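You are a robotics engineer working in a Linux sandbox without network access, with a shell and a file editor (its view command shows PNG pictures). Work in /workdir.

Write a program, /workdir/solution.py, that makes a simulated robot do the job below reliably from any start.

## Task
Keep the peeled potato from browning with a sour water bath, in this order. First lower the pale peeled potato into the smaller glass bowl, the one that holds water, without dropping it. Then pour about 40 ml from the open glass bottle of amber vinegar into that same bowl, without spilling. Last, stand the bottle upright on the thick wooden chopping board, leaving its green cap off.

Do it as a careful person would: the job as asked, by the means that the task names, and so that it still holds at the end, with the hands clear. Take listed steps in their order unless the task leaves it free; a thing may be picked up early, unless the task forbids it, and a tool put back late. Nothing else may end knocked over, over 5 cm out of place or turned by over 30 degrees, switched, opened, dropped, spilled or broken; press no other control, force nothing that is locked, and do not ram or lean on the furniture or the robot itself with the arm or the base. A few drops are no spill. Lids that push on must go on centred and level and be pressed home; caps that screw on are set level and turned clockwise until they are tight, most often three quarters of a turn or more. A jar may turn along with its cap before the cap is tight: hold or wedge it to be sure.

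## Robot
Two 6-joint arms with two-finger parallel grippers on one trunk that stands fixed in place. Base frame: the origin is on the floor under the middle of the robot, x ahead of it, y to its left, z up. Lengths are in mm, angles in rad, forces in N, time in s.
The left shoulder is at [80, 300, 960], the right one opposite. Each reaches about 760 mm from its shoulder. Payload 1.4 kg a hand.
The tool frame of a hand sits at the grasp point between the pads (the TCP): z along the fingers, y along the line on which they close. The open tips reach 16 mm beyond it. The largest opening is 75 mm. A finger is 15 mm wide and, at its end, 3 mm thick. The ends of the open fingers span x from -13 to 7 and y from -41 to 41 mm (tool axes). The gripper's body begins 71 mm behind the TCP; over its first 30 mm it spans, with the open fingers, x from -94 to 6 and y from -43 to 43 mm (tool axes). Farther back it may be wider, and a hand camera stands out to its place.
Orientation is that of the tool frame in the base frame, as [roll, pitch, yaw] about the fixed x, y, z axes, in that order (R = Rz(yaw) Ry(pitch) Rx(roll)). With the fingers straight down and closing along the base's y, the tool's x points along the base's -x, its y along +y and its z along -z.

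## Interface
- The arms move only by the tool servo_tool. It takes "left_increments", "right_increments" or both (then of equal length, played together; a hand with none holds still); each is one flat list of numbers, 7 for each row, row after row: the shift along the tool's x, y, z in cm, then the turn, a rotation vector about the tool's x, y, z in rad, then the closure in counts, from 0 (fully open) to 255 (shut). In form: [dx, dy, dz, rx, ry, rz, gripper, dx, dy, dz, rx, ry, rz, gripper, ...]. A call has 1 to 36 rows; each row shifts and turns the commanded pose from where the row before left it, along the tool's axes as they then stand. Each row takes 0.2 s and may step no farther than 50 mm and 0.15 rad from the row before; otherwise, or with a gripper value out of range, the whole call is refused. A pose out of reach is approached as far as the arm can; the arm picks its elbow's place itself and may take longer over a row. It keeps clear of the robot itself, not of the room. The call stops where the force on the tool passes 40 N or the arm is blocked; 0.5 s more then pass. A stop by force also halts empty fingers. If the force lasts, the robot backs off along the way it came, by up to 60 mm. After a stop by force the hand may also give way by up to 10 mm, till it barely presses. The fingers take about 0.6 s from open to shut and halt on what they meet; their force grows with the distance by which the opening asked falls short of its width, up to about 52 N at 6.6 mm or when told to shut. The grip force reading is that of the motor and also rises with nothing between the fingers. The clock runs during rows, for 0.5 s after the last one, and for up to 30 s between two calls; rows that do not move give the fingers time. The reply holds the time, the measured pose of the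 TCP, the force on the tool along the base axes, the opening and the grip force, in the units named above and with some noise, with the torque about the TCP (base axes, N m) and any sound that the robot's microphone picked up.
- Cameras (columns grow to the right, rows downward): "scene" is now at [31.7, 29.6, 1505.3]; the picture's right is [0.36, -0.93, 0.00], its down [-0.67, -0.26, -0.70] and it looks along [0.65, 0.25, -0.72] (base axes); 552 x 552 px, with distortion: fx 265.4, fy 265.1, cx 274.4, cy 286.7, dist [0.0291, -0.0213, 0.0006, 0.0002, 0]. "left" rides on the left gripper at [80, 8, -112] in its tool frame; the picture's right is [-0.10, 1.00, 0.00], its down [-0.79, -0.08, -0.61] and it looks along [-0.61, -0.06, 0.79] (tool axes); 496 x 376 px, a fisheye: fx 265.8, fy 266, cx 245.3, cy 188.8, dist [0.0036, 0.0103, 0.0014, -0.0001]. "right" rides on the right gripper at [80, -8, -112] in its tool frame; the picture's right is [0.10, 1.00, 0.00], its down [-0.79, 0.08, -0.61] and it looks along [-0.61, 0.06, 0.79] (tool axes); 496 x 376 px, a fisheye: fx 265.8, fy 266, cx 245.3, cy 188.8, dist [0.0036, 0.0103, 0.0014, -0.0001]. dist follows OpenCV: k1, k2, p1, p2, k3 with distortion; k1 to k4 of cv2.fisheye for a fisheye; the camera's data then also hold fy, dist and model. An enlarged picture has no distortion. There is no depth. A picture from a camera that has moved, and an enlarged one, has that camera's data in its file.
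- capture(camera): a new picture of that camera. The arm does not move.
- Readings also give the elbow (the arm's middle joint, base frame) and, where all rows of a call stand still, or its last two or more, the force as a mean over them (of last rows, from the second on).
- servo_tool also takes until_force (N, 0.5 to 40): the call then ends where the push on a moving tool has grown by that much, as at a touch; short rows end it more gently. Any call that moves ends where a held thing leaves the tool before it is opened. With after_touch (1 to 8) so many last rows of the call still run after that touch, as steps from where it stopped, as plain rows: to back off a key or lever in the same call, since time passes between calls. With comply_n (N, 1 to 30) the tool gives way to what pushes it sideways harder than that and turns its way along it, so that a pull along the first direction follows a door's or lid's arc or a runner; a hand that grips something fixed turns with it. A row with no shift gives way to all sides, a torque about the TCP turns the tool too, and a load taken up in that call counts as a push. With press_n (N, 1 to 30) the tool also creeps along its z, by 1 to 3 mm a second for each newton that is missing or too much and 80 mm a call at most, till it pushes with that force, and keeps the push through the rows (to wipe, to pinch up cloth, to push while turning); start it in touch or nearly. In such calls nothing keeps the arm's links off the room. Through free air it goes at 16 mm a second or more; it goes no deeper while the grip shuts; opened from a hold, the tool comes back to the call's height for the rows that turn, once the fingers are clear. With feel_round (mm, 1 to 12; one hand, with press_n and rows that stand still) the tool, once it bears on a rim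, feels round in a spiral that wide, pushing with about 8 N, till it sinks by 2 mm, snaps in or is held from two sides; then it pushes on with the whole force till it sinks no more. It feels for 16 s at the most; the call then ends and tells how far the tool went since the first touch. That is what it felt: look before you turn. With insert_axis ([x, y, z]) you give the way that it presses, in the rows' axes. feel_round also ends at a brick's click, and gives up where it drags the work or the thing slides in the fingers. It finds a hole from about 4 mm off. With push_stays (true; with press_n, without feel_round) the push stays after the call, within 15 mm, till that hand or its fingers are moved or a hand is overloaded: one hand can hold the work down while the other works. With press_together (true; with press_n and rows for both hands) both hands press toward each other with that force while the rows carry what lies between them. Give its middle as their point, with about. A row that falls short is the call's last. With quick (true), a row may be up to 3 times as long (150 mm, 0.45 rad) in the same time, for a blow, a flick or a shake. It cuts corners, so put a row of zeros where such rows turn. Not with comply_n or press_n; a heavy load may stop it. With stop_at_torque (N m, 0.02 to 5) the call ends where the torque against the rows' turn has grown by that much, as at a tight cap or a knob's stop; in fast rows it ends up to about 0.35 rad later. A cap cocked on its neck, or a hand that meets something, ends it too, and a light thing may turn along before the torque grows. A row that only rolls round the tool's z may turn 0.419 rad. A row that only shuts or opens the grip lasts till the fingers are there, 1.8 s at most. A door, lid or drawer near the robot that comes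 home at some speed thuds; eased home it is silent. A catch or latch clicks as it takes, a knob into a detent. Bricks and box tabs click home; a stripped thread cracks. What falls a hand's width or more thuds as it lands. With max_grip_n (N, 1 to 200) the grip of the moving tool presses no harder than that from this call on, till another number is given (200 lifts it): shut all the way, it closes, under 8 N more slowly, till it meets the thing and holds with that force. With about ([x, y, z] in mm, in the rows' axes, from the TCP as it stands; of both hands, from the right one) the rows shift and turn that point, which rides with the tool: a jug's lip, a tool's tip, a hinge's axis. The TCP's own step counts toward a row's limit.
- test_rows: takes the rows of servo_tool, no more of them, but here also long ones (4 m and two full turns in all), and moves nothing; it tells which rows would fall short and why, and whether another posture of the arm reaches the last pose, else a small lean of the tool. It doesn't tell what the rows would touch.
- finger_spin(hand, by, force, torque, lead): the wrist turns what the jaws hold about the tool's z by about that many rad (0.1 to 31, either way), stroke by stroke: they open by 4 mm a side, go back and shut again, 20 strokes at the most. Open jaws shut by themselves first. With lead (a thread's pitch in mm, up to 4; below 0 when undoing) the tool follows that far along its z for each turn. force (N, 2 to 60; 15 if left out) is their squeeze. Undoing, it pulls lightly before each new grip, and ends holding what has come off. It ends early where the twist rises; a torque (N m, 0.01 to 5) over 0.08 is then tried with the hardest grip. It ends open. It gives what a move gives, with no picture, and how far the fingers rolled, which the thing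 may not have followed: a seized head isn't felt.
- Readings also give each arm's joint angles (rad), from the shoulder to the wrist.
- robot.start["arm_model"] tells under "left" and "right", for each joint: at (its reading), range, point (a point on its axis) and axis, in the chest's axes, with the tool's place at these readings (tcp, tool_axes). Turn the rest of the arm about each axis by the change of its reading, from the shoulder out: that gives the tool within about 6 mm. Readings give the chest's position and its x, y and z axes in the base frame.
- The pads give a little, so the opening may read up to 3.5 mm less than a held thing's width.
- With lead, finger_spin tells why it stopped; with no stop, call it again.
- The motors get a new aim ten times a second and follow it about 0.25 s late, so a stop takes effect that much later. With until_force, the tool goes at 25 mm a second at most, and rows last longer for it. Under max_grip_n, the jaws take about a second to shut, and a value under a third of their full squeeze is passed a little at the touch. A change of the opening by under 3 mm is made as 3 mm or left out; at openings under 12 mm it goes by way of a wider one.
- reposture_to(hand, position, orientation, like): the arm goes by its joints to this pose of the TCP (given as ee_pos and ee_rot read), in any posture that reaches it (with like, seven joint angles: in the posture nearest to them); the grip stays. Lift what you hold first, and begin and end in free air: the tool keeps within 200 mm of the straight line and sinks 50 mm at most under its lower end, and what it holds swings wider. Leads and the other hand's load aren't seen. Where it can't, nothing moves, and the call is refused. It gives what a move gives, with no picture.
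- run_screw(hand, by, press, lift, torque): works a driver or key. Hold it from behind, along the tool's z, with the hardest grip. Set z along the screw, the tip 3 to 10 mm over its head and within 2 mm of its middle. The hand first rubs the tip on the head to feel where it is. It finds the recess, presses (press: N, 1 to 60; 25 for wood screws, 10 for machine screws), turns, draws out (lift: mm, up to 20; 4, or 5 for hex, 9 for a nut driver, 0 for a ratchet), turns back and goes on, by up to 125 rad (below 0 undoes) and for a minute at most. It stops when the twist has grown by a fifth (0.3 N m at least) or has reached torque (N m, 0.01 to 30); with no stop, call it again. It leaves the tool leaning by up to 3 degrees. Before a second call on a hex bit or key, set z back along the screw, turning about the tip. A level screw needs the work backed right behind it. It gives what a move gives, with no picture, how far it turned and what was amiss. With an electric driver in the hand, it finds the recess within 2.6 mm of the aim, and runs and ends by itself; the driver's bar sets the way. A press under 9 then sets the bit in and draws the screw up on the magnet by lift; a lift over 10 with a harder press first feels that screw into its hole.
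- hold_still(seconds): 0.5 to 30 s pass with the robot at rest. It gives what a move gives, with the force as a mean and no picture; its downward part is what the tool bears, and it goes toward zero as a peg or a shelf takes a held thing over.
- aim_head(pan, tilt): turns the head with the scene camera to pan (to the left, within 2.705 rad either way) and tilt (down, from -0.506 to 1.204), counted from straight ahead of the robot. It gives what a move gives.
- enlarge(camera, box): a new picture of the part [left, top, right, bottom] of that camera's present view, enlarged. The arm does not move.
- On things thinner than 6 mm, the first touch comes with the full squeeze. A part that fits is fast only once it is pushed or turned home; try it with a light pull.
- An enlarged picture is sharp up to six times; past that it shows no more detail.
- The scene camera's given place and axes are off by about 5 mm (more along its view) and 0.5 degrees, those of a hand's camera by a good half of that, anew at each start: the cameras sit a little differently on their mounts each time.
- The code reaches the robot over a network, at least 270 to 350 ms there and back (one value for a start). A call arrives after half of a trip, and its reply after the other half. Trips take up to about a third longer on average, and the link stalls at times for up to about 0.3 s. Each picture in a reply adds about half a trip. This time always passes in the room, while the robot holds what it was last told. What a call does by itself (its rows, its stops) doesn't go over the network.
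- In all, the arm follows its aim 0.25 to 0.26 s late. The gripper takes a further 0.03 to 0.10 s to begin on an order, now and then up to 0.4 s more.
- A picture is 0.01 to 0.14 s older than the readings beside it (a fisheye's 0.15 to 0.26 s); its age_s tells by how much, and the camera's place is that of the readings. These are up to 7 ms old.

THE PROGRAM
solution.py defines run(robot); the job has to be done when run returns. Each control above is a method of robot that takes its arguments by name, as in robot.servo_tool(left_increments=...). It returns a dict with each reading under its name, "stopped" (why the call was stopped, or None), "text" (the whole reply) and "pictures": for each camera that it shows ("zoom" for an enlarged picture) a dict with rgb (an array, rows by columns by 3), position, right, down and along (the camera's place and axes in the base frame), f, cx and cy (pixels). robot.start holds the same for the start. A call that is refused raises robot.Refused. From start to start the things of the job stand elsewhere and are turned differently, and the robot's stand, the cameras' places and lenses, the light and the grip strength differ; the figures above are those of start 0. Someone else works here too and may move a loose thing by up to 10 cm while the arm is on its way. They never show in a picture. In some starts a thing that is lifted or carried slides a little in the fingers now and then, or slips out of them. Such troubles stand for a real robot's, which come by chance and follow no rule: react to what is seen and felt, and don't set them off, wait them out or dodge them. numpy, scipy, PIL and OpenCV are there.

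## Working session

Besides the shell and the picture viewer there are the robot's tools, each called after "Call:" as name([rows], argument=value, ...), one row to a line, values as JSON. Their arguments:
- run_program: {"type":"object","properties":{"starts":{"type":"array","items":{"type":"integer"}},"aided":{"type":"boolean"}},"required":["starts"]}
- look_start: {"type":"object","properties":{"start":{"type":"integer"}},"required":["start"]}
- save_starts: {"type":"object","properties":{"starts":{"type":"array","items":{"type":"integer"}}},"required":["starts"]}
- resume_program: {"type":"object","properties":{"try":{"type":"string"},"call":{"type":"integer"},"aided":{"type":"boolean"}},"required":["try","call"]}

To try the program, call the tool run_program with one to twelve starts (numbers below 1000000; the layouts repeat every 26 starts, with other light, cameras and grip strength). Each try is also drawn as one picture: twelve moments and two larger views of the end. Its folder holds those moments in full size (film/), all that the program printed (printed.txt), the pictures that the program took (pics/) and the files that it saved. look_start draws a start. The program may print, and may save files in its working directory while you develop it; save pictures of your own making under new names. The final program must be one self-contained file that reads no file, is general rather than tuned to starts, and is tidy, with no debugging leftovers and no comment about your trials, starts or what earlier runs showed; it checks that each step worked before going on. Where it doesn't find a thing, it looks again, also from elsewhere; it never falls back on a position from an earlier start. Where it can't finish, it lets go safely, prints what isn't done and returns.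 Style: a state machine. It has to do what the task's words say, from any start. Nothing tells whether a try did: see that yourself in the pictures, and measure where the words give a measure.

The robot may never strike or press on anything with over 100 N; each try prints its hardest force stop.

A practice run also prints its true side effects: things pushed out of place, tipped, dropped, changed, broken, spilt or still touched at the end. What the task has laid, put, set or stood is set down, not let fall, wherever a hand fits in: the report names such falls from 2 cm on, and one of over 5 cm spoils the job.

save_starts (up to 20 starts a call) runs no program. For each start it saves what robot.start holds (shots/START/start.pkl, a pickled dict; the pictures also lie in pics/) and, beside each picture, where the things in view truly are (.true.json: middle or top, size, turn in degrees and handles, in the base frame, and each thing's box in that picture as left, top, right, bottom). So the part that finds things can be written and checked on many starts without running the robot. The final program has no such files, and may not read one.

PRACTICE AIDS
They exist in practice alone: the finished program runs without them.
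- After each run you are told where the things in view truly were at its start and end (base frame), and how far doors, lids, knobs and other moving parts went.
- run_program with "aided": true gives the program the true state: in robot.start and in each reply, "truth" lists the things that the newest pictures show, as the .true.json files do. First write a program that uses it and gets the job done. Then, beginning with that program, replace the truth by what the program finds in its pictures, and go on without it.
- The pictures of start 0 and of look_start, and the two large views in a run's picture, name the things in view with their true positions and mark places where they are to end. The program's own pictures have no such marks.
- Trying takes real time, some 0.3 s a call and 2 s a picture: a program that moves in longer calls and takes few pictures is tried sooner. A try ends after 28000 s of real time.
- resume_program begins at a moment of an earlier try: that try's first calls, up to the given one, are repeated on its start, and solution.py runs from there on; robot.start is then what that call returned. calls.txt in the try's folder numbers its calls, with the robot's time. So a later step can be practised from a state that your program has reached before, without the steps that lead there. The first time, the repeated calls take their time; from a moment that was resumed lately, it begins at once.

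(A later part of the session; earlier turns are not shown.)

```bash
cd /workdir && ls && wc -l src/*.py && cat src/y_job.py
```

```text
build.sh
dbg
dv.py
e1.py
e2.py
e3.py
e4.py
e5.py
e6.py
e7.py
ed.py
kin.py
layouts.pkl
mont.py
old
pics
runs
shots
sm.sh
solution.py
src
start0
t1.py
t10.py
t11.py
t12.py
t13.py
t14.py
t15.py
t16.py
t17.py
t18.py
t19.py
t2.py
t20.py
t21.py
t22.py
t23.py
t24.py
t25.py
t26.py
t27.py
t28.py
t29.py
t3.py
t30.py
t31.py
t32.py
t4.py
t5.py
t6.py
t7.py
t8.py
t9.py
tab.py
   272 src/a_base.py
   172 src/c_things.py
   286 src/d_vision.py
     7 src/dev.py
   105 src/e_register.py
   312 src/f_plan.py
   229 src/g_arm.py
    30 src/x1.py
    11 src/x2.py
    14 src/x3.py
    38 src/x4.py
    24 src/x5.py
   417 src/y_job.py
    33 src/z_x3.py
    38 src/z_x4.py
    38 src/z_x5.py
  2026 total


# ---------------------------------------------------------------- the job

class Job:
    """A state machine: each state does one step, checks it, and returns the next state."""

    HEAD_AIMS = ((0.1, 0.75), (0.3, 0.8), (-0.15, 0.75), (0.1, 0.55), (0.1, 0.95))
    SHOWINGS = ((rad(38.0), -0.05), (rad(50.0), -0.25), (rad(30.0), 0.1))  # the bottle's tilt and azimuth
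    MOST_STEPS, MOST_SETBACKS, MOST_SIPS, MOST_RELAYS = 150, 12, 20, 5

    def __init__(self, robot):
        self.robot, self.scene, self.head, self.dose = robot, Scene(), Head(robot), Dose()
        self.left, self.right = Arm(robot, "left", self.scene), Arm(robot, "right", self.scene)
        self.soaking = self.standing = self.retried = False
        self.setbacks = self.sips = self.showings = self.relays = 0
        self.tipped = self.shown = self.sighted = self.doubted = None

    def run(self):
        state = self.clear_view
        for _ in range(self.MOST_STEPS):
            log('STATE', state.__name__)  # DEV
            try:
                state = state()
            except (Setback, self.robot.Refused) as trouble:
                print("Setback:", trouble)
                log('SETBACK', trouble)  # DEV
                self.setbacks += 1
                state = self.recover if self.setbacks < self.MOST_SETBACKS else self.give_up
            if state is None:
                break
        else:
            self.give_up()
        self.report()

    # -- looking

    def find_board_and_bowl(self):
        scene, head = self.scene, self.head
        board = find_board(head.view)
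        overview = board and head.zoom(level_grid(board.centre, 235.0, 470.0))
        board = board and refine_board(overview, board)
        if not board:
            return False
        bowl, seen = find_bowl(overview, board.centre, 170.0, np.zeros(overview.rgb.shape[:2], bool))
        if seen > BOWL_SEEN:
            scene.board, scene.bowl, scene.overview = board, bowl, overview
        return seen > BOWL_SEEN

    def find_potato(self, zoom):
        """Look for the potato on the board, then beside it, with a camera that enlarges round given points."""
        board = self.scene.board
        for place in (board.centre, board.centre - 340.0 * board.axes[:, 1]):
            potato, seen = PotatoFinder(zoom(level_grid(place, 235.0, 470.0)), board).search(place, 300.0)
            if seen > POTATO_SEEN:
                return potato
        return None

    def find_bottle(self, zoom, last):
        """Look for the standing bottle where it was last seen, then beside the board, then on it."""
        board = self.scene.board
        for place in ([last.foot] if last else []) + [board.centre - 340.0 * board.axes[:, 1], board.centre]:
            view = zoom([level_grid(place * [1, 1, 0] + z * UP, 190.0, 380.0) for z in (TABLE_TOP, 1170.0)])
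            bottle = BottleFinder(view).search(board.put(level_grid(place, 260.0, 2.0).reshape(-1, 3)))[0]
            bottle, ring, outline = BottleFinder(zoom(bottle.hull())).fit(bottle, 2.0, 0.01)
            log('bottle', bottle.foot, deg(bottle.tilt), ring, outline)  # DEV
            if ring > RING_SEEN and outline > OUTLINE_SEEN:
                return Bottle(board.put(bottle.at(120.0)))
        return None

    def find_loose_things(self, zoom, last_bottle=None):
        """Look for the potato and the bottle, as far as they are still missing. Are both known now?"""
        scene = self.scene
        if not self.soaking:
            scene.potato = scene.potato or self.find_potato(zoom)
            if scene.potato and norm((scene.potato.centre - scene.bowl.foot)[:2]) < BOWL_FOOT_RADIUS - 15.0:
                self.soaking, scene.potato = True, None
        scene.bottle = scene.bottle or self.find_bottle(zoom, last_bottle)
        scene.open_wood = (~covered(scene.overview, scene.things(), 4)).astype(np.float32)
        return bool(scene.bottle and (self.soaking or scene.potato))

    def bowl_stays(self):
        """Look past the arms at the bowl, and note where it is. False if it shows elsewhere than it was."""
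        scene = self.scene
        view = self.head.zoom(level_grid(scene.bowl.rim, 190.0, 380.0))
        hidden = self.left.hides(view) | self.right.hides(view)
        if sample(hidden.astype(np.float32), view.project(circle(scene.bowl.rim, BOWL_RADIUS))).mean() > 0.6:
            return True
        if find_bowl(view, scene.bowl.foot, 3.0, hidden, share=0.3)[1] > BOWL_SEEN:
            return True
        bowl, seen = find_bowl(view, scene.bowl.foot, 115.0, hidden)
        if seen < BOWL_SEEN:
            raise Setback("the bowl is not to be seen")
        log('BOWL MOVED', bowl.foot - scene.bowl.foot)  # DEV
        scene.bowl = bowl
        return False

    def calibrate(self, arm):
        """Learn where the arm truly is, from a view of the board taken well clear of everything."""
        arm.travel(required(arm.planner.board_view(arm.camera), "view of the board"), 10.0)
        if not arm.locate()[1]:
            raise Setback(f"the {arm.side} hand's camera did not recognise the board")

    def sight_potato(self, arm):
        """Check from the hand that the potato still lies there. Gives how far it lies off along the closing line."""
        view, expected = arm.locate()[0], self.scene.potato
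        potato, seen = PotatoFinder(view, self.scene.board, own_fingers(view, arm)).search(expected.centre, 60.0, expected)
        shift, closing = potato.centre - expected.centre, unit(arm.pose[1][:, 1] * [1, 1, 0])
        log('potato at', shift, shift @ closing, deg(potato.yaw - expected.yaw) % 180, seen)  # DEV
        askew = abs(math.sin(potato.yaw - expected.yaw))
        confirmed = self.doubted and norm(self.doubted.centre - expected.centre) < 8.0
        if not confirmed and (seen < 0.25 * POTATO_SEEN or norm(shift) > 22.0 or abs(shift @ closing) > 12.0 or askew > 0.5):
            self.doubted = expected
            raise Setback("the potato is not where it was")
        return closing * np.clip(shift @ closing, -15.0, 15.0)

    def sight_bottle(self, arm, near):
        """Fit the standing bottle in the hand's picture: that tells its place, and the hand's height and tilt."""
        scene, view = self.scene, arm.look()
        leeway = (2.0, 0.008, 0.3) if near else (8.0, 0.025, 0.7)
        bottle, ring, outline = BottleFinder(view, own_fingers(view, arm)).fit(scene.bottle, *leeway)
        log('sight', bottle.at(100) - scene.bottle.at(100), deg(bottle.axis[:2]), ring, outline)  # DEV
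        if outline < OUTLINE_SEEN or not near and ring < 0.7 * RING_SEEN:
            raise Setback("the bottle is not where it was")
        in_hand = bottle.moved(*inverse(*arm.pose))
        if not near:
            arm.offsets.learn(arm.reading, bottle.at(100.0), (scene.bottle.foot - bottle.foot) * UP,
                              np.cross(bottle.axis, UP), np.diag([0.0, 0.0, 1 / 3.0, 1 / 0.015, 1 / 0.015, 0.0]) ** 2)
        scene.bottle = Bottle(scene.board.put(in_hand.moved(*arm.pose).at(100.0)))

    # -- handling

    def lift_potato(self, arm):
        scene = self.scene
        self.calibrate(arm)
        before, near, (p, R), lifted = required(arm.planner.potato_grasp(), "grasp of the potato")
        arm.travel(before)
        shift = self.sight_potato(arm)
        arm.way_out = [before]
        arm.go([(near[0] + shift, R)], speed=80.0)
        shift = self.sight_potato(arm)
        arm.go([(p + shift, R)], speed=60.0)
        potato, scene.potato, self.retried = scene.potato.moved(shift, np.eye(3)), None, False
        arm.take(potato, 30.0, [lifted])

    def lay_potato(self, arm, above, lying):
        arm.way_out = [above]
        arm.go([(lying[0] + 20.0 * UP, lying[1])], 4.0, speed=60.0)
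        arm.look()  # DEV
        potato = arm.set_down(lying, [above], closure=12)
        arm.look()  # DEV
        arm.back_out()
        return potato

    def lay_potato_on_board(self, arm):
        """Lay the held potato where the left hand takes it easily: clear of the bowl, lengthwise to the shoulder."""
        board, bowl = self.scene.board, self.scene.bowl

        def unfit(centre, lengthwise):
            way = (centre - self.left.kinematics.base) * [1, 1, 0]
            return ((over(board.outside(centre), -50.0) / 10.0) ** 2 + (over(85.0, bowl.distance(centre + 60.0 * UP)) / 10.0) ** 2
                    + (over(np.linalg.norm(way, axis=-1), 540.0) / 30.0) ** 2
                    + (over(np.abs(np.cross(unit(way), lengthwise)[..., 2]), 0.5) / 0.1) ** 2)

        above, lying = required(arm.planner.potato_release(arm.held, board.centre, 200.0, unfit), "place for the potato")
        arm.travel(above, speed=120.0)
        arm.locate()
        self.scene.potato = self.lay_potato(arm, above, lying)
        arm.withdraw()

    def lift_bottle(self, arm):
        scene = self.scene
        self.calibrate(arm)
        standoff = beside(scene.bottle, *required(arm.planner.bottle_grasp(), "grasp of the bottle"), *STANDOFF)
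        arm.travel(standoff, 6.0)
        self.sight_bottle(arm, near=False)
        grasp = required(arm.planner.bottle_grasp(), "grasp of the bottle")
        arm.way_out = [standoff]
        arm.go([beside(scene.bottle, *grasp, NEAR_BOTTLE)], speed=80.0)
        self.sight_bottle(arm, near=True)
        lift = required(arm.planner.bottle_lift(grasp), "way to lift the bottle")
        arm.way_out = [beside(scene.bottle, *grasp, NEAR_BOTTLE), standoff]
        arm.go([beside(scene.bottle, *grasp)], speed=50.0)
        arm.look()  # DEV
        self.retried = False
        bottle, scene.bottle = scene.bottle, None
        arm.take(bottle, 200.0, lift)
        arm.look()  # DEV

    def stand_bottle(self, arm, on_board):
        """Stand the held bottle on the board, or else beside it within the left arm's easy reach."""
        board, bowl = self.scene.board, self.scene.bowl

        def unfit(foot):
            if on_board:
                return (over(board.outside(foot), -80.0) / 10.0) ** 2 + (over(100.0, bowl.distance(foot + BOWL_HEIGHT * UP)) / 15.0) ** 2
            reach = np.linalg.norm((foot - self.left.kinematics.base)[..., :2], axis=-1)
            return (over(110.0, board.outside(foot)) / 15.0) ** 2 + (over(reach, 560.0) / 25.0) ** 2

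        (p, R), *way_out = required(arm.planner.bottle_stand(arm.held, unfit), "place for the bottle")
        above = carrying(p + 55.0 * UP, R)
        arm.travel(above, 6.0, speed=110.0)
        arm.way_out = [above]
        self.scene.bottle = Bottle(board.put(arm.set_down((p, R), way_out).foot))
        arm.look()  # DEV
        arm.withdraw()

    # -- states

    def clear_view(self):
        for arm in (self.left, self.right):
            p = arm.pose[0]
            raised = [(p + [-10.0, 0.0, 140.0], FINGERS_DOWN)] if p[2] < 1000.0 else []
            bend = (np.array([290.0, 400.0 * arm.outward, 1045.0]), hand_axes(0.3 * arm.outward, 0.2))
            arm.glide(raised + ([bend] if abs(p[1]) < 400.0 else []) + [arm.rest])
        return self.survey

    def survey(self):
        """Find everything anew with the head camera, turning it as long as something is missing."""
        scene, last_bottle, board_found = self.scene, self.scene.bottle, False
        scene.potato = scene.bottle = None
        for aim in np.roll(self.HEAD_AIMS, -(self.setbacks // 3), axis=0).tolist():
            self.head.aim(*aim)
            if self.find_board_and_bowl():
                board_found = True
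                if self.find_loose_things(self.head.zoom, last_bottle):
                    return self.choose_step
        if not board_found:
            raise Setback("the board with the bowl was not found")
        return self.search_by_hand

    def search_by_hand(self):
        """Look for what the head camera cannot see from the hands' places."""
        board = self.scene.board
        for arm, aside in ((self.left, 100.0), (self.right, 300.0)):
            self.calibrate(arm)
            arm.travel(required(arm.planner.lookout(arm.camera, board.centre - aside * board.axes[:, 1] + 50.0 * UP), "lookout"), 10.0)
            found = self.find_loose_things(arm.look)
            arm.withdraw()
            if found:
                return self.choose_step
        raise Setback(f"the {'potato' if self.scene.bottle else 'bottle'} was not found")

    def choose_step(self):
        """Go on with the first step that is not done. Only the left arm reaches the bowl; the right one may help it."""
        self.standing = self.scene.board.outside(self.scene.bottle.foot) < -BOTTLE_RADIUS
        if self.soaking and self.dose.done() and self.standing:
            return None
        grasp, pick, relay = ((Planner.bottle_grasp, self.pick_bottle, self.relay_bottle) if self.soaking
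                              else (Planner.potato_grasp, self.pick_potato, self.relay_potato))
        for most in (Planner.EASY, Planner.FAIR, Planner.HARD):
            if grasp(self.left.planner, most):
                return pick
            if self.relays < self.MOST_RELAYS and grasp(self.right.planner, most):
                return relay
        raise Setback(f"no hand reaches the {'bottle' if self.soaking else 'potato'}")

    def relay_potato(self):
        self.lift_potato(self.right)
        self.relays += 1
        self.lay_potato_on_board(self.right)
        return self.survey

    def pick_potato(self):
        self.lift_potato(self.left)
        return self.lower_potato

    def lower_potato(self):
        arm, floor = self.left, self.scene.bowl.foot + BOWL_FLOOR * UP

        def unfit(centre, _):
            return (((centre - floor)[..., :2] / 14.0) ** 2).sum(-1)

        above, lying = required(arm.planner.potato_release(arm.held, floor, 16.0, unfit), "way into the bowl")
        arm.travel(above, speed=120.0)
        arm.locate()
        if not self.bowl_stays():
            return self.lower_potato
        self.lay_potato(arm, above, lying)
        arm.withdraw()
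        return self.survey

    def relay_bottle(self):
        self.lift_bottle(self.right)
        self.relays += 1
        self.stand_bottle(self.right, on_board=False)
        return self.survey

    def pick_bottle(self):
        if self.right.mount is None:
            self.calibrate(self.right)
            self.right.withdraw()
        self.lift_bottle(self.left)
        return self.put_bottle_down if self.dose.done() else self.approach_bowl

    def approach_bowl(self):
        """Carry the bottle beside the bowl, and set the right hand's camera to watch its liquid."""
        arm, eye = self.left, self.right
        eye.withdraw()
        self.bowl_stays()
        self.tipped = required(arm.planner.pour(arm.held, rad([55.0, 70.0, 88.0])), "way to pour")
        self.shown = required(arm.planner.bottle_show(arm.held, *self.SHOWINGS[self.showings % 3]), "way to show the bottle")
        arm.travel(self.shown, 6.0, speed=110.0)
        eye.planner.reserved = [arm.planner.body(arm.planner.angles(*pose), arm.balls())
                                for pose in (self.shown, self.tipped(rad(45.0)), self.tipped(rad(85.0)))]
        eye.travel(required(eye.planner.watch(eye.camera, arm.held.moved(*self.shown), self.shown), "view of the bottle"), 6.0)
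        self.sighted = None
        return self.measure

    def measure(self):
        """Read the volume in the bottle off the liquid's line."""
        arm = self.left
        view = self.right.look(arm.held.moved(*arm.pose).hull())
        keep('holder', dict(pose=arm.pose, held=vars(arm.held), opening=arm.opening))  # DEV
        finder = BottleFinder(view)
        if self.sighted is None:
            self.sighted = finder.fit(arm.held.moved(*arm.pose), 12.0, 0.035, 0.5)[0].moved(*inverse(*arm.pose))
            log('first sighting', self.sighted.at(90) - arm.held.at(90), deg(np.cross(arm.held.axis, self.sighted.axis)))  # DEV
        bottle, ring, outline = finder.fit(self.sighted.moved(*arm.pose), 6.0, 0.03, 0.03)
        level, seen = find_level(view, bottle)
        volume = liquid_volume(level, bottle.tilt)
        now = bottle.moved(*inverse(*arm.pose))
        log('MEASURE', 'slid', now.at(90) - self.sighted.at(90), deg(np.cross(self.sighted.axis, now.axis)), ring, outline, 'tilt', deg(bottle.tilt), 'level', level, seen, 'V', volume)  # DEV
        if ring < RING_SEEN or seen < LEVEL_SEEN or not self.dose.plausible(volume):
            self.showings += 1
            if self.showings % 3 == 0:
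                raise Setback("the vinegar's level is not to be seen")
            return self.approach_bowl
        arm.held = Bottle(arm.held.foot + now.foot - self.sighted.foot, arm.held.axis + now.axis - self.sighted.axis)
        self.sighted, arm.weight = now, Bottle.EMPTY_WEIGHT + 0.0099 * volume
        self.dose.note(volume)
        log('POURED', self.dose.poured, 'tilt error', deg(self.dose.tilt_error))  # DEV
        if self.dose.done():
            return self.leave_bowl
        return self.sip if self.sips < self.MOST_SIPS else self.give_up

    def sip(self):
        """Tip the bottle over the bowl for a few seconds, and show it again."""
        arm, dose = self.left, self.dose
        if not self.bowl_stays():
            return self.approach_bowl
        tilt, dry = dose.next_tilt(), rad(55.0)
        ready = tilt - rad(7.0)

        def tipping(first, last):
            return [self.tipped(t) for t in np.linspace(first, last, 5)[1:]]

        inward = arm.route(self.tipped(dry))
        arm.way_out, arm.trim = inward[::-1] + [self.shown], np.zeros(6)
        arm.play(paced(arm.aim, inward, 110.0) + paced(inward[-1], tipping(dry, ready), spin=0.25))
        lag = ready - arm.held.moved(*arm.pose).tilt
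        self.sips += 1
        dose.last_sip = (tilt, dose.USUAL_TIME)
        arm.glide(tipping(ready, tilt + lag), spin=0.12)
        reached, began = arm.held.moved(*arm.pose).tilt, arm.clock
        rows = round((dose.time_for(reached) - dose.LEAST_TIME - 0.9) / ROW_TIME)
        if rows > 0:
            arm.play([arm.aim] * rows)
        dose.last_sip = ((reached + arm.held.moved(*arm.pose).tilt) / 2, dose.LEAST_TIME + arm.clock - began)
        log('SIP want', dose.next_amount(), 'tilt', deg(tilt), 'reached', deg(reached), deg(dose.last_sip[0]), 'for', dose.last_sip[1], 'lip', arm.held.moved(*arm.pose).at(233) - self.scene.bowl.rim)  # DEV
        arm.go(tipping(tilt, dry) + arm.way_out, 10.0, speed=110.0, spin=0.5)
        arm.way_out = []
        return self.measure

    def leave_bowl(self):
        self.right.withdraw()
        self.right.planner.reserved = []
        self.bowl_stays()
        return self.put_bottle_down

    def put_bottle_down(self):
        self.stand_bottle(self.left, on_board=True)
        return self.survey

    def recover(self):
        """Try once more with what the left hand still holds; else begin anew with empty hands."""
        if not self.left.held or self.retried:
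            return self.clear_hands
        self.retried = True
        self.left.back_out()
        if isinstance(self.left.held, Potato):
            return self.lower_potato
        return self.leave_bowl if self.dose.done() else self.approach_bowl

    def clear_hands(self):
        """Set down what the hands still hold, and draw them back."""
        for arm in (self.right, self.left):
            if arm.held:
                arm.back_out()
            if isinstance(arm.held, Bottle):
                self.stand_bottle(arm, on_board=self.dose.done() and arm is self.left)
            elif arm.held:
                self.lay_potato_on_board(arm)
            elif self.scene.board:
                if arm.grip != OPEN:
                    arm.set_grip(OPEN)
                arm.withdraw()
            arm.planner.reserved = []
        return self.survey if self.scene.board else self.clear_view

    def give_up(self):
        for _ in range(3):
            try:
                self.clear_hands()
                break
            except (Setback, self.robot.Refused) as trouble:
                print("The hands could not be cleared:", trouble)

    def report(self):
        steps = (("lowering the potato into the water", self.soaking), ("pouring the vinegar", self.dose.done()),
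                 ("standing the bottle on the board", self.standing))
        undone = [name for name, done in steps if not done]
        print("Not done: " + "; ".join(undone) if undone else "Done", f"({self.dose.poured:.0f} ml poured).")


def run(robot):
    Job(robot).run()
```

```bash
cd /workdir && cat src/c_things.py
```

```text
# ---------------------------------------------------------------- the things, in mm

TABLE_TOP, BOARD_TOP = 921.0, 960.0
BOARD_HALF = np.array([214.5, 220.0])
BOWL_RADIUS, BOWL_HEIGHT, BOWL_FOOT_RADIUS, BOWL_FLOOR = 97.5, 86.0, 84.0, 5.0
POTATO_HALF = np.array([54.0, 27.0, 23.5])
BOTTLE_RADIUS, BOTTLE_HEIGHT, BOTTLE_WALL, BOTTLE_FLOOR = 33.0, 233.0, 3.0, 6.0
BOTTLE_PROFILE = np.array([[0, 29.0], [2, 31.4], [6, 32.8], [126, 32.9], [133, 32.5], [142, 30.6], [162, 24.0],
                           [182, 16.6], [192, 13.7], [200, 12.7], [233, 12.9]])
RING_HEIGHT, RING_RADIUS, LABEL_TOP = 215.0, 15.2, 122.5


def bottle_radius(z):
    return np.interp(z, *BOTTLE_PROFILE.T)


def liquid_volume(level, tilt):
    """The ml in a tilted bottle whose liquid's surface cuts the axis at that height."""
    z = np.arange(BOTTLE_FLOOR + 0.25, BOTTLE_HEIGHT, 0.5)
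    radius = bottle_radius(z) - BOTTLE_WALL
    cut = np.clip((z - level) / (radius * math.tan(tilt)), -1.0, 1.0)
    return float((radius ** 2 * (np.arccos(cut) - cut * np.sqrt(1 - cut ** 2))).sum() * 0.5 / 1000.0)


def circle(centre, radius, count=24):
    angles = np.linspace(0, 2 * np.pi, count, endpoint=False)
    return np.asarray(centre)[..., None, :] + radius * np.stack([np.cos(angles), np.sin(angles), 0 * angles], -1)


class Board:
    def __init__(self, x, y, yaw):
        self.centre, self.axes = np.array([x, y, BOARD_TOP]), turn(UP * yaw)

    def outside(self, points):
        """How far points lie outside the board's outline; negative inside."""
        over = np.abs(((points - self.centre) @ self.axes)[..., :2]) - BOARD_HALF
        return np.linalg.norm(np.maximum(over, 0), axis=-1) + np.minimum(over.max(-1), 0)

    def put(self, points):
        """The places under the points, on the board or on the table."""
        level = np.where(self.outside(points) < 0, BOARD_TOP, TABLE_TOP)
        return np.concatenate([points[..., :2], level[..., None]], -1)

    def distance(self, points):
        side, above = self.outside(points), points[..., 2] - BOARD_TOP
        return np.hypot(np.maximum(side, 0), np.maximum(above, 0)) + np.minimum(np.maximum(side, above), 0)


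class Bowl:
    def __init__(self, foot):
        self.foot = np.asarray(foot, float)
        self.rim = self.foot + BOWL_HEIGHT * UP

    def hull(self):
        return np.vstack([circle(self.foot, BOWL_FOOT_RADIUS), circle(self.rim, BOWL_RADIUS)])

    def distance(self, points, hollow=False):
        """Distance from the bowl as a solid, or from its glass wall alone."""
        d = points - self.foot
        z = np.clip(d[..., 2], 0, BOWL_HEIGHT)
        wall = BOWL_FOOT_RADIUS + (BOWL_RADIUS - BOWL_FOOT_RADIUS) * z / BOWL_HEIGHT - 3.0
        side = np.hypot(d[..., 0], d[..., 1]) - wall
        return np.hypot(side if hollow else over(side, 0.0), d[..., 2] - z) - 3.0


class Potato:
    WEIGHT, WIDTHS = 1.4, (40.0, 68.0)  # N, and the openings that a good grasp can read

    def __init__(self, centre, axes):
        self.centre, self.axes = np.asarray(centre, float), axes
        self.yaw = math.atan2(axes[1, 0], axes[0, 0])

    def moved(self, p, R):
        return Potato(p + R @ self.centre, R @ self.axes)

    def balls(self):
        return np.array([[*(self.centre + s * self.axes[:, 0]), 28.0] for s in (-27.0, 0.0, 27.0)])

    def hull(self):
        shell = [circle(UP * math.sin(t), math.cos(t), 16) for t in (-1.2, -0.6, 0.0, 0.6, 1.2)]
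        return self.centre + (np.vstack(shell) * POTATO_HALF) @ self.axes.T

    def distance(self, points):
        d = (points - self.centre) @ self.axes
        d[..., 0] = np.maximum(np.abs(d[..., 0]) - (POTATO_HALF[0] - POTATO_HALF[1]), 0)
        return np.linalg.norm(d, axis=-1) - POTATO_HALF[1]


class Bottle:
    WEIGHT, EMPTY_WEIGHT, WIDTHS = 6.7, 3.2, (57.0, 68.0)

    def __init__(self, foot, axis=UP):
        self.foot, self.axis = np.asarray(foot, float), unit(axis)
        self.centre, self.tilt = self.at(85.0), math.acos(np.clip(self.axis[2], -1.0, 1.0))

    def at(self, height):
        return self.foot + height * self.axis

    def moved(self, p, R):
        return Bottle(p + R @ self.foot, R @ self.axis)

    def balls(self):
        rim = self.hull()[:12:2]
        body = [[*self.at(z), bottle_radius(z) + 2.0] for z in (35.0, 60.0, 85.0, 110.0, 130.0, 155.0, 175.0, 195.0, 220.0)]
        return np.vstack([np.column_stack([rim, np.zeros(len(rim))]), body])

    def hull(self):
        axes = Rotation.align_vectors(self.axis, UP)[0].as_matrix()
        return self.foot + np.vstack([circle(z * UP, r + 2.0, 12) for z, r in BOTTLE_PROFILE[[0, 2, 4, -1]]]) @ axes.T

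    def distance(self, points):
        d = points - self.foot
        along = d @ self.axis
        z = np.clip(along, 0, BOTTLE_HEIGHT)
        side = np.linalg.norm(d - along[..., None] * self.axis, axis=-1) - bottle_radius(z)
        return np.where(along == z, side, np.hypot(np.maximum(side, 0), along - z))


class Dose:
    """The account of the vinegar, with a model of its flow: what a tilted bottle cannot keep drains as over a weir."""

    WANTED, ENOUGH = 39.5, 36.0  # ml
    RATE, USUAL_TIME, LEAST_TIME = 0.0137, 4.0, 1.5

    def __init__(self):
        self.poured, self.volume, self.last_sip = 0.0, None, None
        self.tilt_error, self.flowed = rad(3.5), False  # the bottle may be steeper than the arm reads

    def done(self):
        return self.poured >= self.ENOUGH

    @classmethod
    def drained(cls, volume, tilt, seconds):
        mouth = BOTTLE_PROFILE[-1, 1] - BOTTLE_WALL
        excess = max(volume - liquid_volume(BOTTLE_HEIGHT - mouth * math.tan(tilt), tilt), 0.0)
        return excess * (1.0 - (1.0 + cls.RATE * math.sqrt(excess) * seconds) ** -2)

    def ideal_tilt(self, amount, seconds):
        """The tilt at which that amount runs out in that time."""
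        steepest = rad(89.9)
        amount = min(amount, 0.99 * self.drained(self.volume, steepest, seconds))
        return brentq(lambda tilt: self.drained(self.volume, tilt, seconds) - amount, rad(20.0), steepest)

    def next_amount(self):
        """A small sip till the flow has been seen; then most of what is missing, and at last all of it."""
        missing = self.WANTED - self.poured
        return min(missing, max(0.7 * missing, 14.0) if self.flowed else 9.0)

    def next_tilt(self):
        return self.ideal_tilt(self.next_amount(), self.USUAL_TIME) - self.tilt_error

    def time_for(self, tilt):
        """How long the next sip has to last at the tilt that the bottle has come to."""
        times = np.arange(self.LEAST_TIME, 8.0, 0.1)
        tilt = min(tilt + self.tilt_error, rad(89.9))
        return times[np.argmin([abs(self.drained(self.volume, tilt, t) - self.next_amount()) - 0.01 * t for t in times])]

    def plausible(self, volume):
        return self.last_sip is None or -6.0 < self.volume - volume < 80.0

    def note(self, volume):
        """Take in a measured volume, and learn from the sip before it."""
        if self.last_sip is not None:
            (tilt, seconds), amount = self.last_sip, self.volume - volume
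            self.poured += amount
            if amount > 2.5:
                self.tilt_error, self.flowed = self.ideal_tilt(amount, seconds) - tilt, True
            else:
                self.tilt_error -= rad(0.4 if self.flowed else 1.2)
        self.volume, self.last_sip = volume, None
```

```bash
cd /workdir && cat src/a_base.py src/dev.py
```

```text
import copy
import math
from functools import partial

import cv2
import numpy as np
from scipy import ndimage
from scipy.optimize import brentq, least_squares
from scipy.spatial.distance import cdist
from scipy.spatial.transform import Rotation

UP = np.array([0.0, 0.0, 1.0])
FINGERS_DOWN = np.diag([-1.0, 1.0, -1.0])
OPEN, SHUT = 0, 255
ROW_TIME, MOST_ROWS = 0.2, 36
rad, deg = np.radians, np.degrees


# ---------------------------------------------------------------- geometry

def norm(v):
    return float(np.linalg.norm(v))


def unit(v):
    v = np.asarray(v, float)
    return v / np.linalg.norm(v, axis=-1, keepdims=True)


def dot(a, b):
    return (a * b).sum(-1)


def over(value, allowed):
    return np.maximum(value - allowed, 0.0)


def turn(vector):
    return Rotation.from_rotvec(np.asarray(vector, float)).as_matrix()


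def turn_vector(R):
    return Rotation.from_matrix(R).as_rotvec()


def heading(azimuth):
    return np.stack([np.cos(azimuth), np.sin(azimuth), 0.0 * azimuth], -1)


def hand_axes(azimuth, lean, roll=0.0):
    """Tool axes with the fingers leaning from straight down toward an azimuth."""
    angles = np.stack(np.broadcast_arrays(azimuth, -np.asarray(lean), -np.asarray(roll)), -1)
    return Rotation.from_euler("ZYZ", angles).as_matrix() @ FINGERS_DOWN


def lean_of(R):
    return np.arccos(-R[..., 2, 2])


def euler_axes(yaw, pitch, tilt):
    """Tool axes turned from fingers-down: closing line tilted, then pitched about it, then yawed."""
    return Rotation.from_euler("ZYX", np.stack([yaw, pitch, tilt], -1)).as_matrix() @ FINGERS_DOWN


def inverse(p, R):
    return -R.T @ p, R.T


def between(a, b, step=25.0, step_turn=0.1):
    """Poses on the straight way from pose a (left out) to pose b."""
    w = turn_vector(a[1].T @ b[1])
    n = max(1, math.ceil(norm(b[0] - a[0]) / step), math.ceil(norm(w) / step_turn))
    return [(a[0] + (b[0] - a[0]) * k / n, a[1] @ turn(w * k / n)) for k in range(1, n + 1)]


def through(poses, step=25.0, step_turn=0.1):
    """Poses on the straight ways through a list of poses, the first left out."""
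    return [p for a, b in zip(poses, poses[1:]) for p in between(a, b, step, step_turn)]


def stacked(poses):
    return np.array([p for p, _ in poses]), np.array([R for _, R in poses])


def paced(start, waypoints, speed=160.0, spin=0.55):
    """A pose for each row on the way through the waypoints at the given pace (mm/s, rad/s), easing in and out."""
    p, R = stacked([start] + through([start] + list(waypoints), 4.0, 0.02))
    turns = turn_vector(R[:-1].transpose(0, 2, 1) @ R[1:])
    steps = np.maximum(np.linalg.norm(np.diff(p, axis=0), axis=1) / speed, np.linalg.norm(turns, axis=1) / spin)
    clock = np.append(0.0, np.cumsum(steps + 1e-9))
    count = math.ceil(clock[-1] / ROW_TIME)
    count += 2 if count > 1 else 0
    pace = np.minimum(np.minimum(np.arange(1, count + 1), np.arange(count, 0, -1)), 3)
    places = np.interp(np.cumsum(pace) / pace.sum() * clock[-1], clock, np.arange(len(p)))
    before = np.minimum(places.astype(int), len(p) - 2)
    return [(p[k] + (p[k + 1] - p[k]) * part, R[k] @ turn(turns[k] * part)) for k, part in zip(before, places - before)]


class View:
    """A picture with its camera's lens and place."""

    def __init__(self, picture):
        self.rgb = picture["rgb"]
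        self.height, self.width = self.rgb.shape[:2]
        self.origin = np.array(picture["position"], float)
        axes = np.column_stack([picture["right"], picture["down"], picture["along"]])
        self.axes = Rotation.from_matrix(axes).as_matrix()
        self.focal = np.array([picture["f"], picture.get("fy", picture["f"])], float)
        self.centre = np.array([picture["cx"], picture["cy"]], float)
        self.dist = np.array(picture.get("dist", np.zeros(5)), float)
        self.fisheye = picture.get("model") == "fisheye"

    def moved(self, p, R):
        view = copy.copy(self)
        view.origin, view.axes = p + R @ self.origin, R @ self.axes
        return view

    def nudged(self, shift, spin):
        """The same picture, with its camera shifted and turned in place."""
        return self.moved(self.origin + shift - turn(spin) @ self.origin, turn(spin))

    def box(self, points, margin):
        """The part of the picture, of the picture's own shape, that holds the points."""
        pixels, size = self.project(points).reshape(-1, 2), np.array([self.width, self.height])
        half = size / 2 * np.clip(((np.ptp(pixels, axis=0) + 2 * margin) / size).max(), 1 / 6, 1.0)
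        middle = np.clip((pixels.min(0) + pixels.max(0)) / 2, half, size - half)
        return [int(round(v)) for v in (*(middle - half), *(middle + half))]

    def project(self, points):
        c = (np.asarray(points, float) - self.origin) @ self.axes
        k = self.dist
        if self.fisheye:
            r = np.maximum(np.hypot(c[..., 0], c[..., 1]), 1e-9)
            t = np.arctan2(r, c[..., 2])
            t2 = np.minimum(t * t, 2.5)
            xy = c[..., :2] * (t * (1 + t2 * (k[0] + t2 * (k[1] + t2 * (k[2] + t2 * k[3])))) / r)[..., None]
        else:
            depth = np.maximum(c[..., 2], 1e-3)
            x, y = c[..., 0] / depth, c[..., 1] / depth
            r2 = np.minimum(x * x + y * y, 2.5)
            g = 1 + r2 * (k[0] + r2 * (k[1] + r2 * k[4]))
            xy = np.stack([x * g + 2 * k[2] * x * y + k[3] * (r2 + 2 * x * x),
                           y * g + k[2] * (r2 + 2 * y * y) + 2 * k[3] * x * y], -1)
        return xy * self.focal + self.centre

    def rays(self, pixels):
        pixels = np.asarray(pixels, float)
        xy = ((pixels - self.centre) / self.focal).reshape(-1, 1, 2)
        undistort = cv2.fisheye.undistortPoints if self.fisheye else cv2.undistortPoints
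        xy = undistort(xy, np.eye(3), self.dist).reshape(pixels.shape)
        return unit(np.concatenate([xy, np.ones(xy.shape[:-1] + (1,))], -1)) @ self.axes.T

    def on_level(self, pixels, z):
        d = self.rays(pixels)
        return self.origin + d * ((z - self.origin[2]) / d[..., 2])[..., None]

    def shows(self, pixels, margin=0):
        return ((pixels >= margin) & (pixels <= np.array([self.width, self.height]) - 1 - margin)).all(-1)


def sample(image, pixels):
    """The image's values at any array of pixel places."""
    flat = np.asarray(pixels, np.float32).reshape(-1, 2)
    count = len(flat)
    grid = np.resize(flat, (-(-count // 1024), 1024, 2))
    values = cv2.remap(image, grid, None, cv2.INTER_LINEAR, borderMode=cv2.BORDER_REPLICATE)
    return values.reshape((-1,) + image.shape[2:])[:count].reshape(pixels.shape[:-1] + image.shape[2:])


# ---------------------------------------------------------------- arms

class Kinematics:
    """One arm in closed form: a turning base, three parallel joints, a side swing and a roll."""

    def __init__(self, model, chest):
        used = [i for i, axis in enumerate(model["axis"]) if norm(axis) > 0.5]
        axis = unit(np.array(model["axis"])[used])
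        point = np.array(model["point"])[used] + chest
        R = Rotation.from_matrix(np.array(model["tool_axes"]).T).as_matrix()
        wrist = point[5] + axis[5] * ((point[4] - point[5]) @ axis[5])
        self.wrist_in_tool = R.T @ (wrist - np.array(model["tcp"]) - chest)
        normal = axis[1]
        out = np.cross(normal, UP)
        links = np.array([point[2] - point[1], point[3] - point[2], wrist - point[3]])
        self.base = np.append(point[0][:2], point[1][2])
        self.offset = (point[1] - point[0]) @ out
        self.lengths = np.linalg.norm(links, axis=1)
        slopes = np.arctan2(links @ out, links[:, 2]) % (2 * np.pi)
        slopes[0] = math.atan2(links[0] @ out, links[0][2])
        signs = np.sign([axis[0][2], 1, 1, 1, np.cross(axis[4], R[:, 2]) @ normal, axis[5] @ R[:, 2]])
        travel = (np.array(model["range"])[used].T - np.array(model["at"])[used]) * signs
        self.low, self.high = np.sort(self._angles(math.atan2(out[1], out[0]), slopes, normal, R) + travel, axis=0)
        self.low[2], self.high[2] = max(self.low[2], 0.1), min(self.high[2], np.pi)

    @staticmethod
    def _angles(azimuth, slopes, normal, R):
        swing = np.arcsin(np.clip(dot(R[..., 2], normal), -1, 1))
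        roll = np.arctan2(dot(R[..., 0], normal), dot(R[..., 1], normal))
        return np.stack([azimuth, slopes[0], slopes[1] - slopes[0], slopes[2] - slopes[1], swing, roll], -1)

    def angles(self, p, R):
        """Joint angles for tool poses. Out of reach, the elbow's angle turns negative."""
        upper, fore, last = self.lengths
        wrist = p + R @ self.wrist_in_tool - self.base
        azimuth = np.arctan2(wrist[..., 1], wrist[..., 0])
        out = heading(azimuth)
        last_slope = np.arctan2(dot(R[..., 2], out), R[..., 2, 2]) % (2 * np.pi)
        ahead = dot(wrist, out) - self.offset - last * np.sin(last_slope)
        above = wrist[..., 2] - last * np.cos(last_slope)
        cosine = (ahead ** 2 + above ** 2 - upper ** 2 - fore ** 2) / (2 * upper * fore)
        bend = np.arccos(np.clip(cosine, -1, 1)) - np.maximum(cosine - 1, 0)
        slope = np.arctan2(ahead, above) - np.arctan2(fore * np.sin(bend), upper + fore * np.cos(bend))
        return self._angles(azimuth, (slope, slope + bend, last_slope), np.cross(UP, out), R)

    def chain(self, angles):
        """For joint angles: a point on each joint's axis, these axes, and the tool's pose."""
        out = heading(angles[..., 0])
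        normal = np.cross(UP, out)
        slopes = np.cumsum(angles[..., 1:4], -1)[..., None]
        links = out[..., None, :] * np.sin(slopes) + UP * np.cos(slopes)
        points = [self.base + 0 * out, self.base + self.offset * out]
        for k in range(3):
            points.append(points[-1] + self.lengths[k] * links[..., k, :])
        last, swing, roll = links[..., 2, :], angles[..., 4:5], angles[..., 5:6]
        z, y = last * np.cos(swing) + normal * np.sin(swing), normal * np.cos(swing) - last * np.sin(swing)
        x = np.cross(y, z)
        R = np.stack([x * np.cos(roll) + y * np.sin(roll), y * np.cos(roll) - x * np.sin(roll), z], -1)
        axes = [UP + 0 * out, normal, normal, normal, np.cross(last, normal), z]
        return np.stack(points + points[-1:], -2), np.stack(axes, -2), (points[-1] - R @ self.wrist_in_tool, R)

    def twists(self, p, R):
        """How each joint, and a shift of the whole arm, moves (upper rows) and turns (lower rows) the tool."""
        points, axes, _ = self.chain(self.angles(p, R))
        return np.block([[np.cross(axes, p - points).T, np.eye(3)], [axes.T, np.zeros((3, 3))]])


class Offsets:
    """Kalman estimate of how far an arm truly is from its readings: an offset at each joint and at its foot."""

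    def __init__(self, kinematics):
        self.kinematics = kinematics
        self.values = np.zeros(9)
        self.covariance = np.diag([0.03] * 6 + [8.0] * 3) ** 2
        self.joints = None

    def true_pose(self, p, R):
        error = self.kinematics.twists(p, R) @ self.values
        return p + error[:3], turn(error[3:]) @ R

    def read_pose(self, p, R):
        read = (p, R)
        for _ in range(3):
            error = self.kinematics.twists(*read) @ self.values
            read = (p - error[:3], turn(-error[3:]) @ R)
        return read

    def room(self, angles):
        """How far true joint angles stay from the joints' ends, and the elbow from being nearly straight."""
        read = angles - self.values[:6]
        return np.minimum(read - self.kinematics.low - [0, 0, 0.2, 0, 0, 0], self.kinematics.high - read).min(-1)

    def learn(self, read, point, shift, spin, information):
        """Take in that a point riding with the hand truly lies shifted, and the hand turned, by so much more."""
        joints = self.kinematics.angles(*read)
        if self.joints is not None:
            drift = min(norm(joints - self.joints), 1.5) + 0.05
            self.covariance = self.covariance + drift * np.diag([0.006] * 6 + [2.0] * 3) ** 2
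        self.joints = joints
        twists = self.kinematics.twists(*read)
        twists[:3] += np.cross(twists[3:].T, point - self.true_pose(*read)[0]).T
        self.covariance = np.linalg.inv(np.linalg.inv(self.covariance) + twists.T @ information @ twists)
        self.values = self.values + self.covariance @ twists.T @ information @ np.append(shift, spin)
import pickle  # DEV
np.set_printoptions(precision=1, suppress=True, linewidth=220)  # DEV
def log(*a):  # DEV
    with open('log.txt', 'a') as f: print(*[round(float(x), 3) if isinstance(x, (float, np.floating)) else x for x in a], file=f)  # DEV
def keep(name, data):  # DEV
    keep.n = getattr(keep, 'n', 0) + 1  # DEV
    with open('k%03d_%s.pkl' % (keep.n, name), 'wb') as f: pickle.dump(data, f)  # DEV
```

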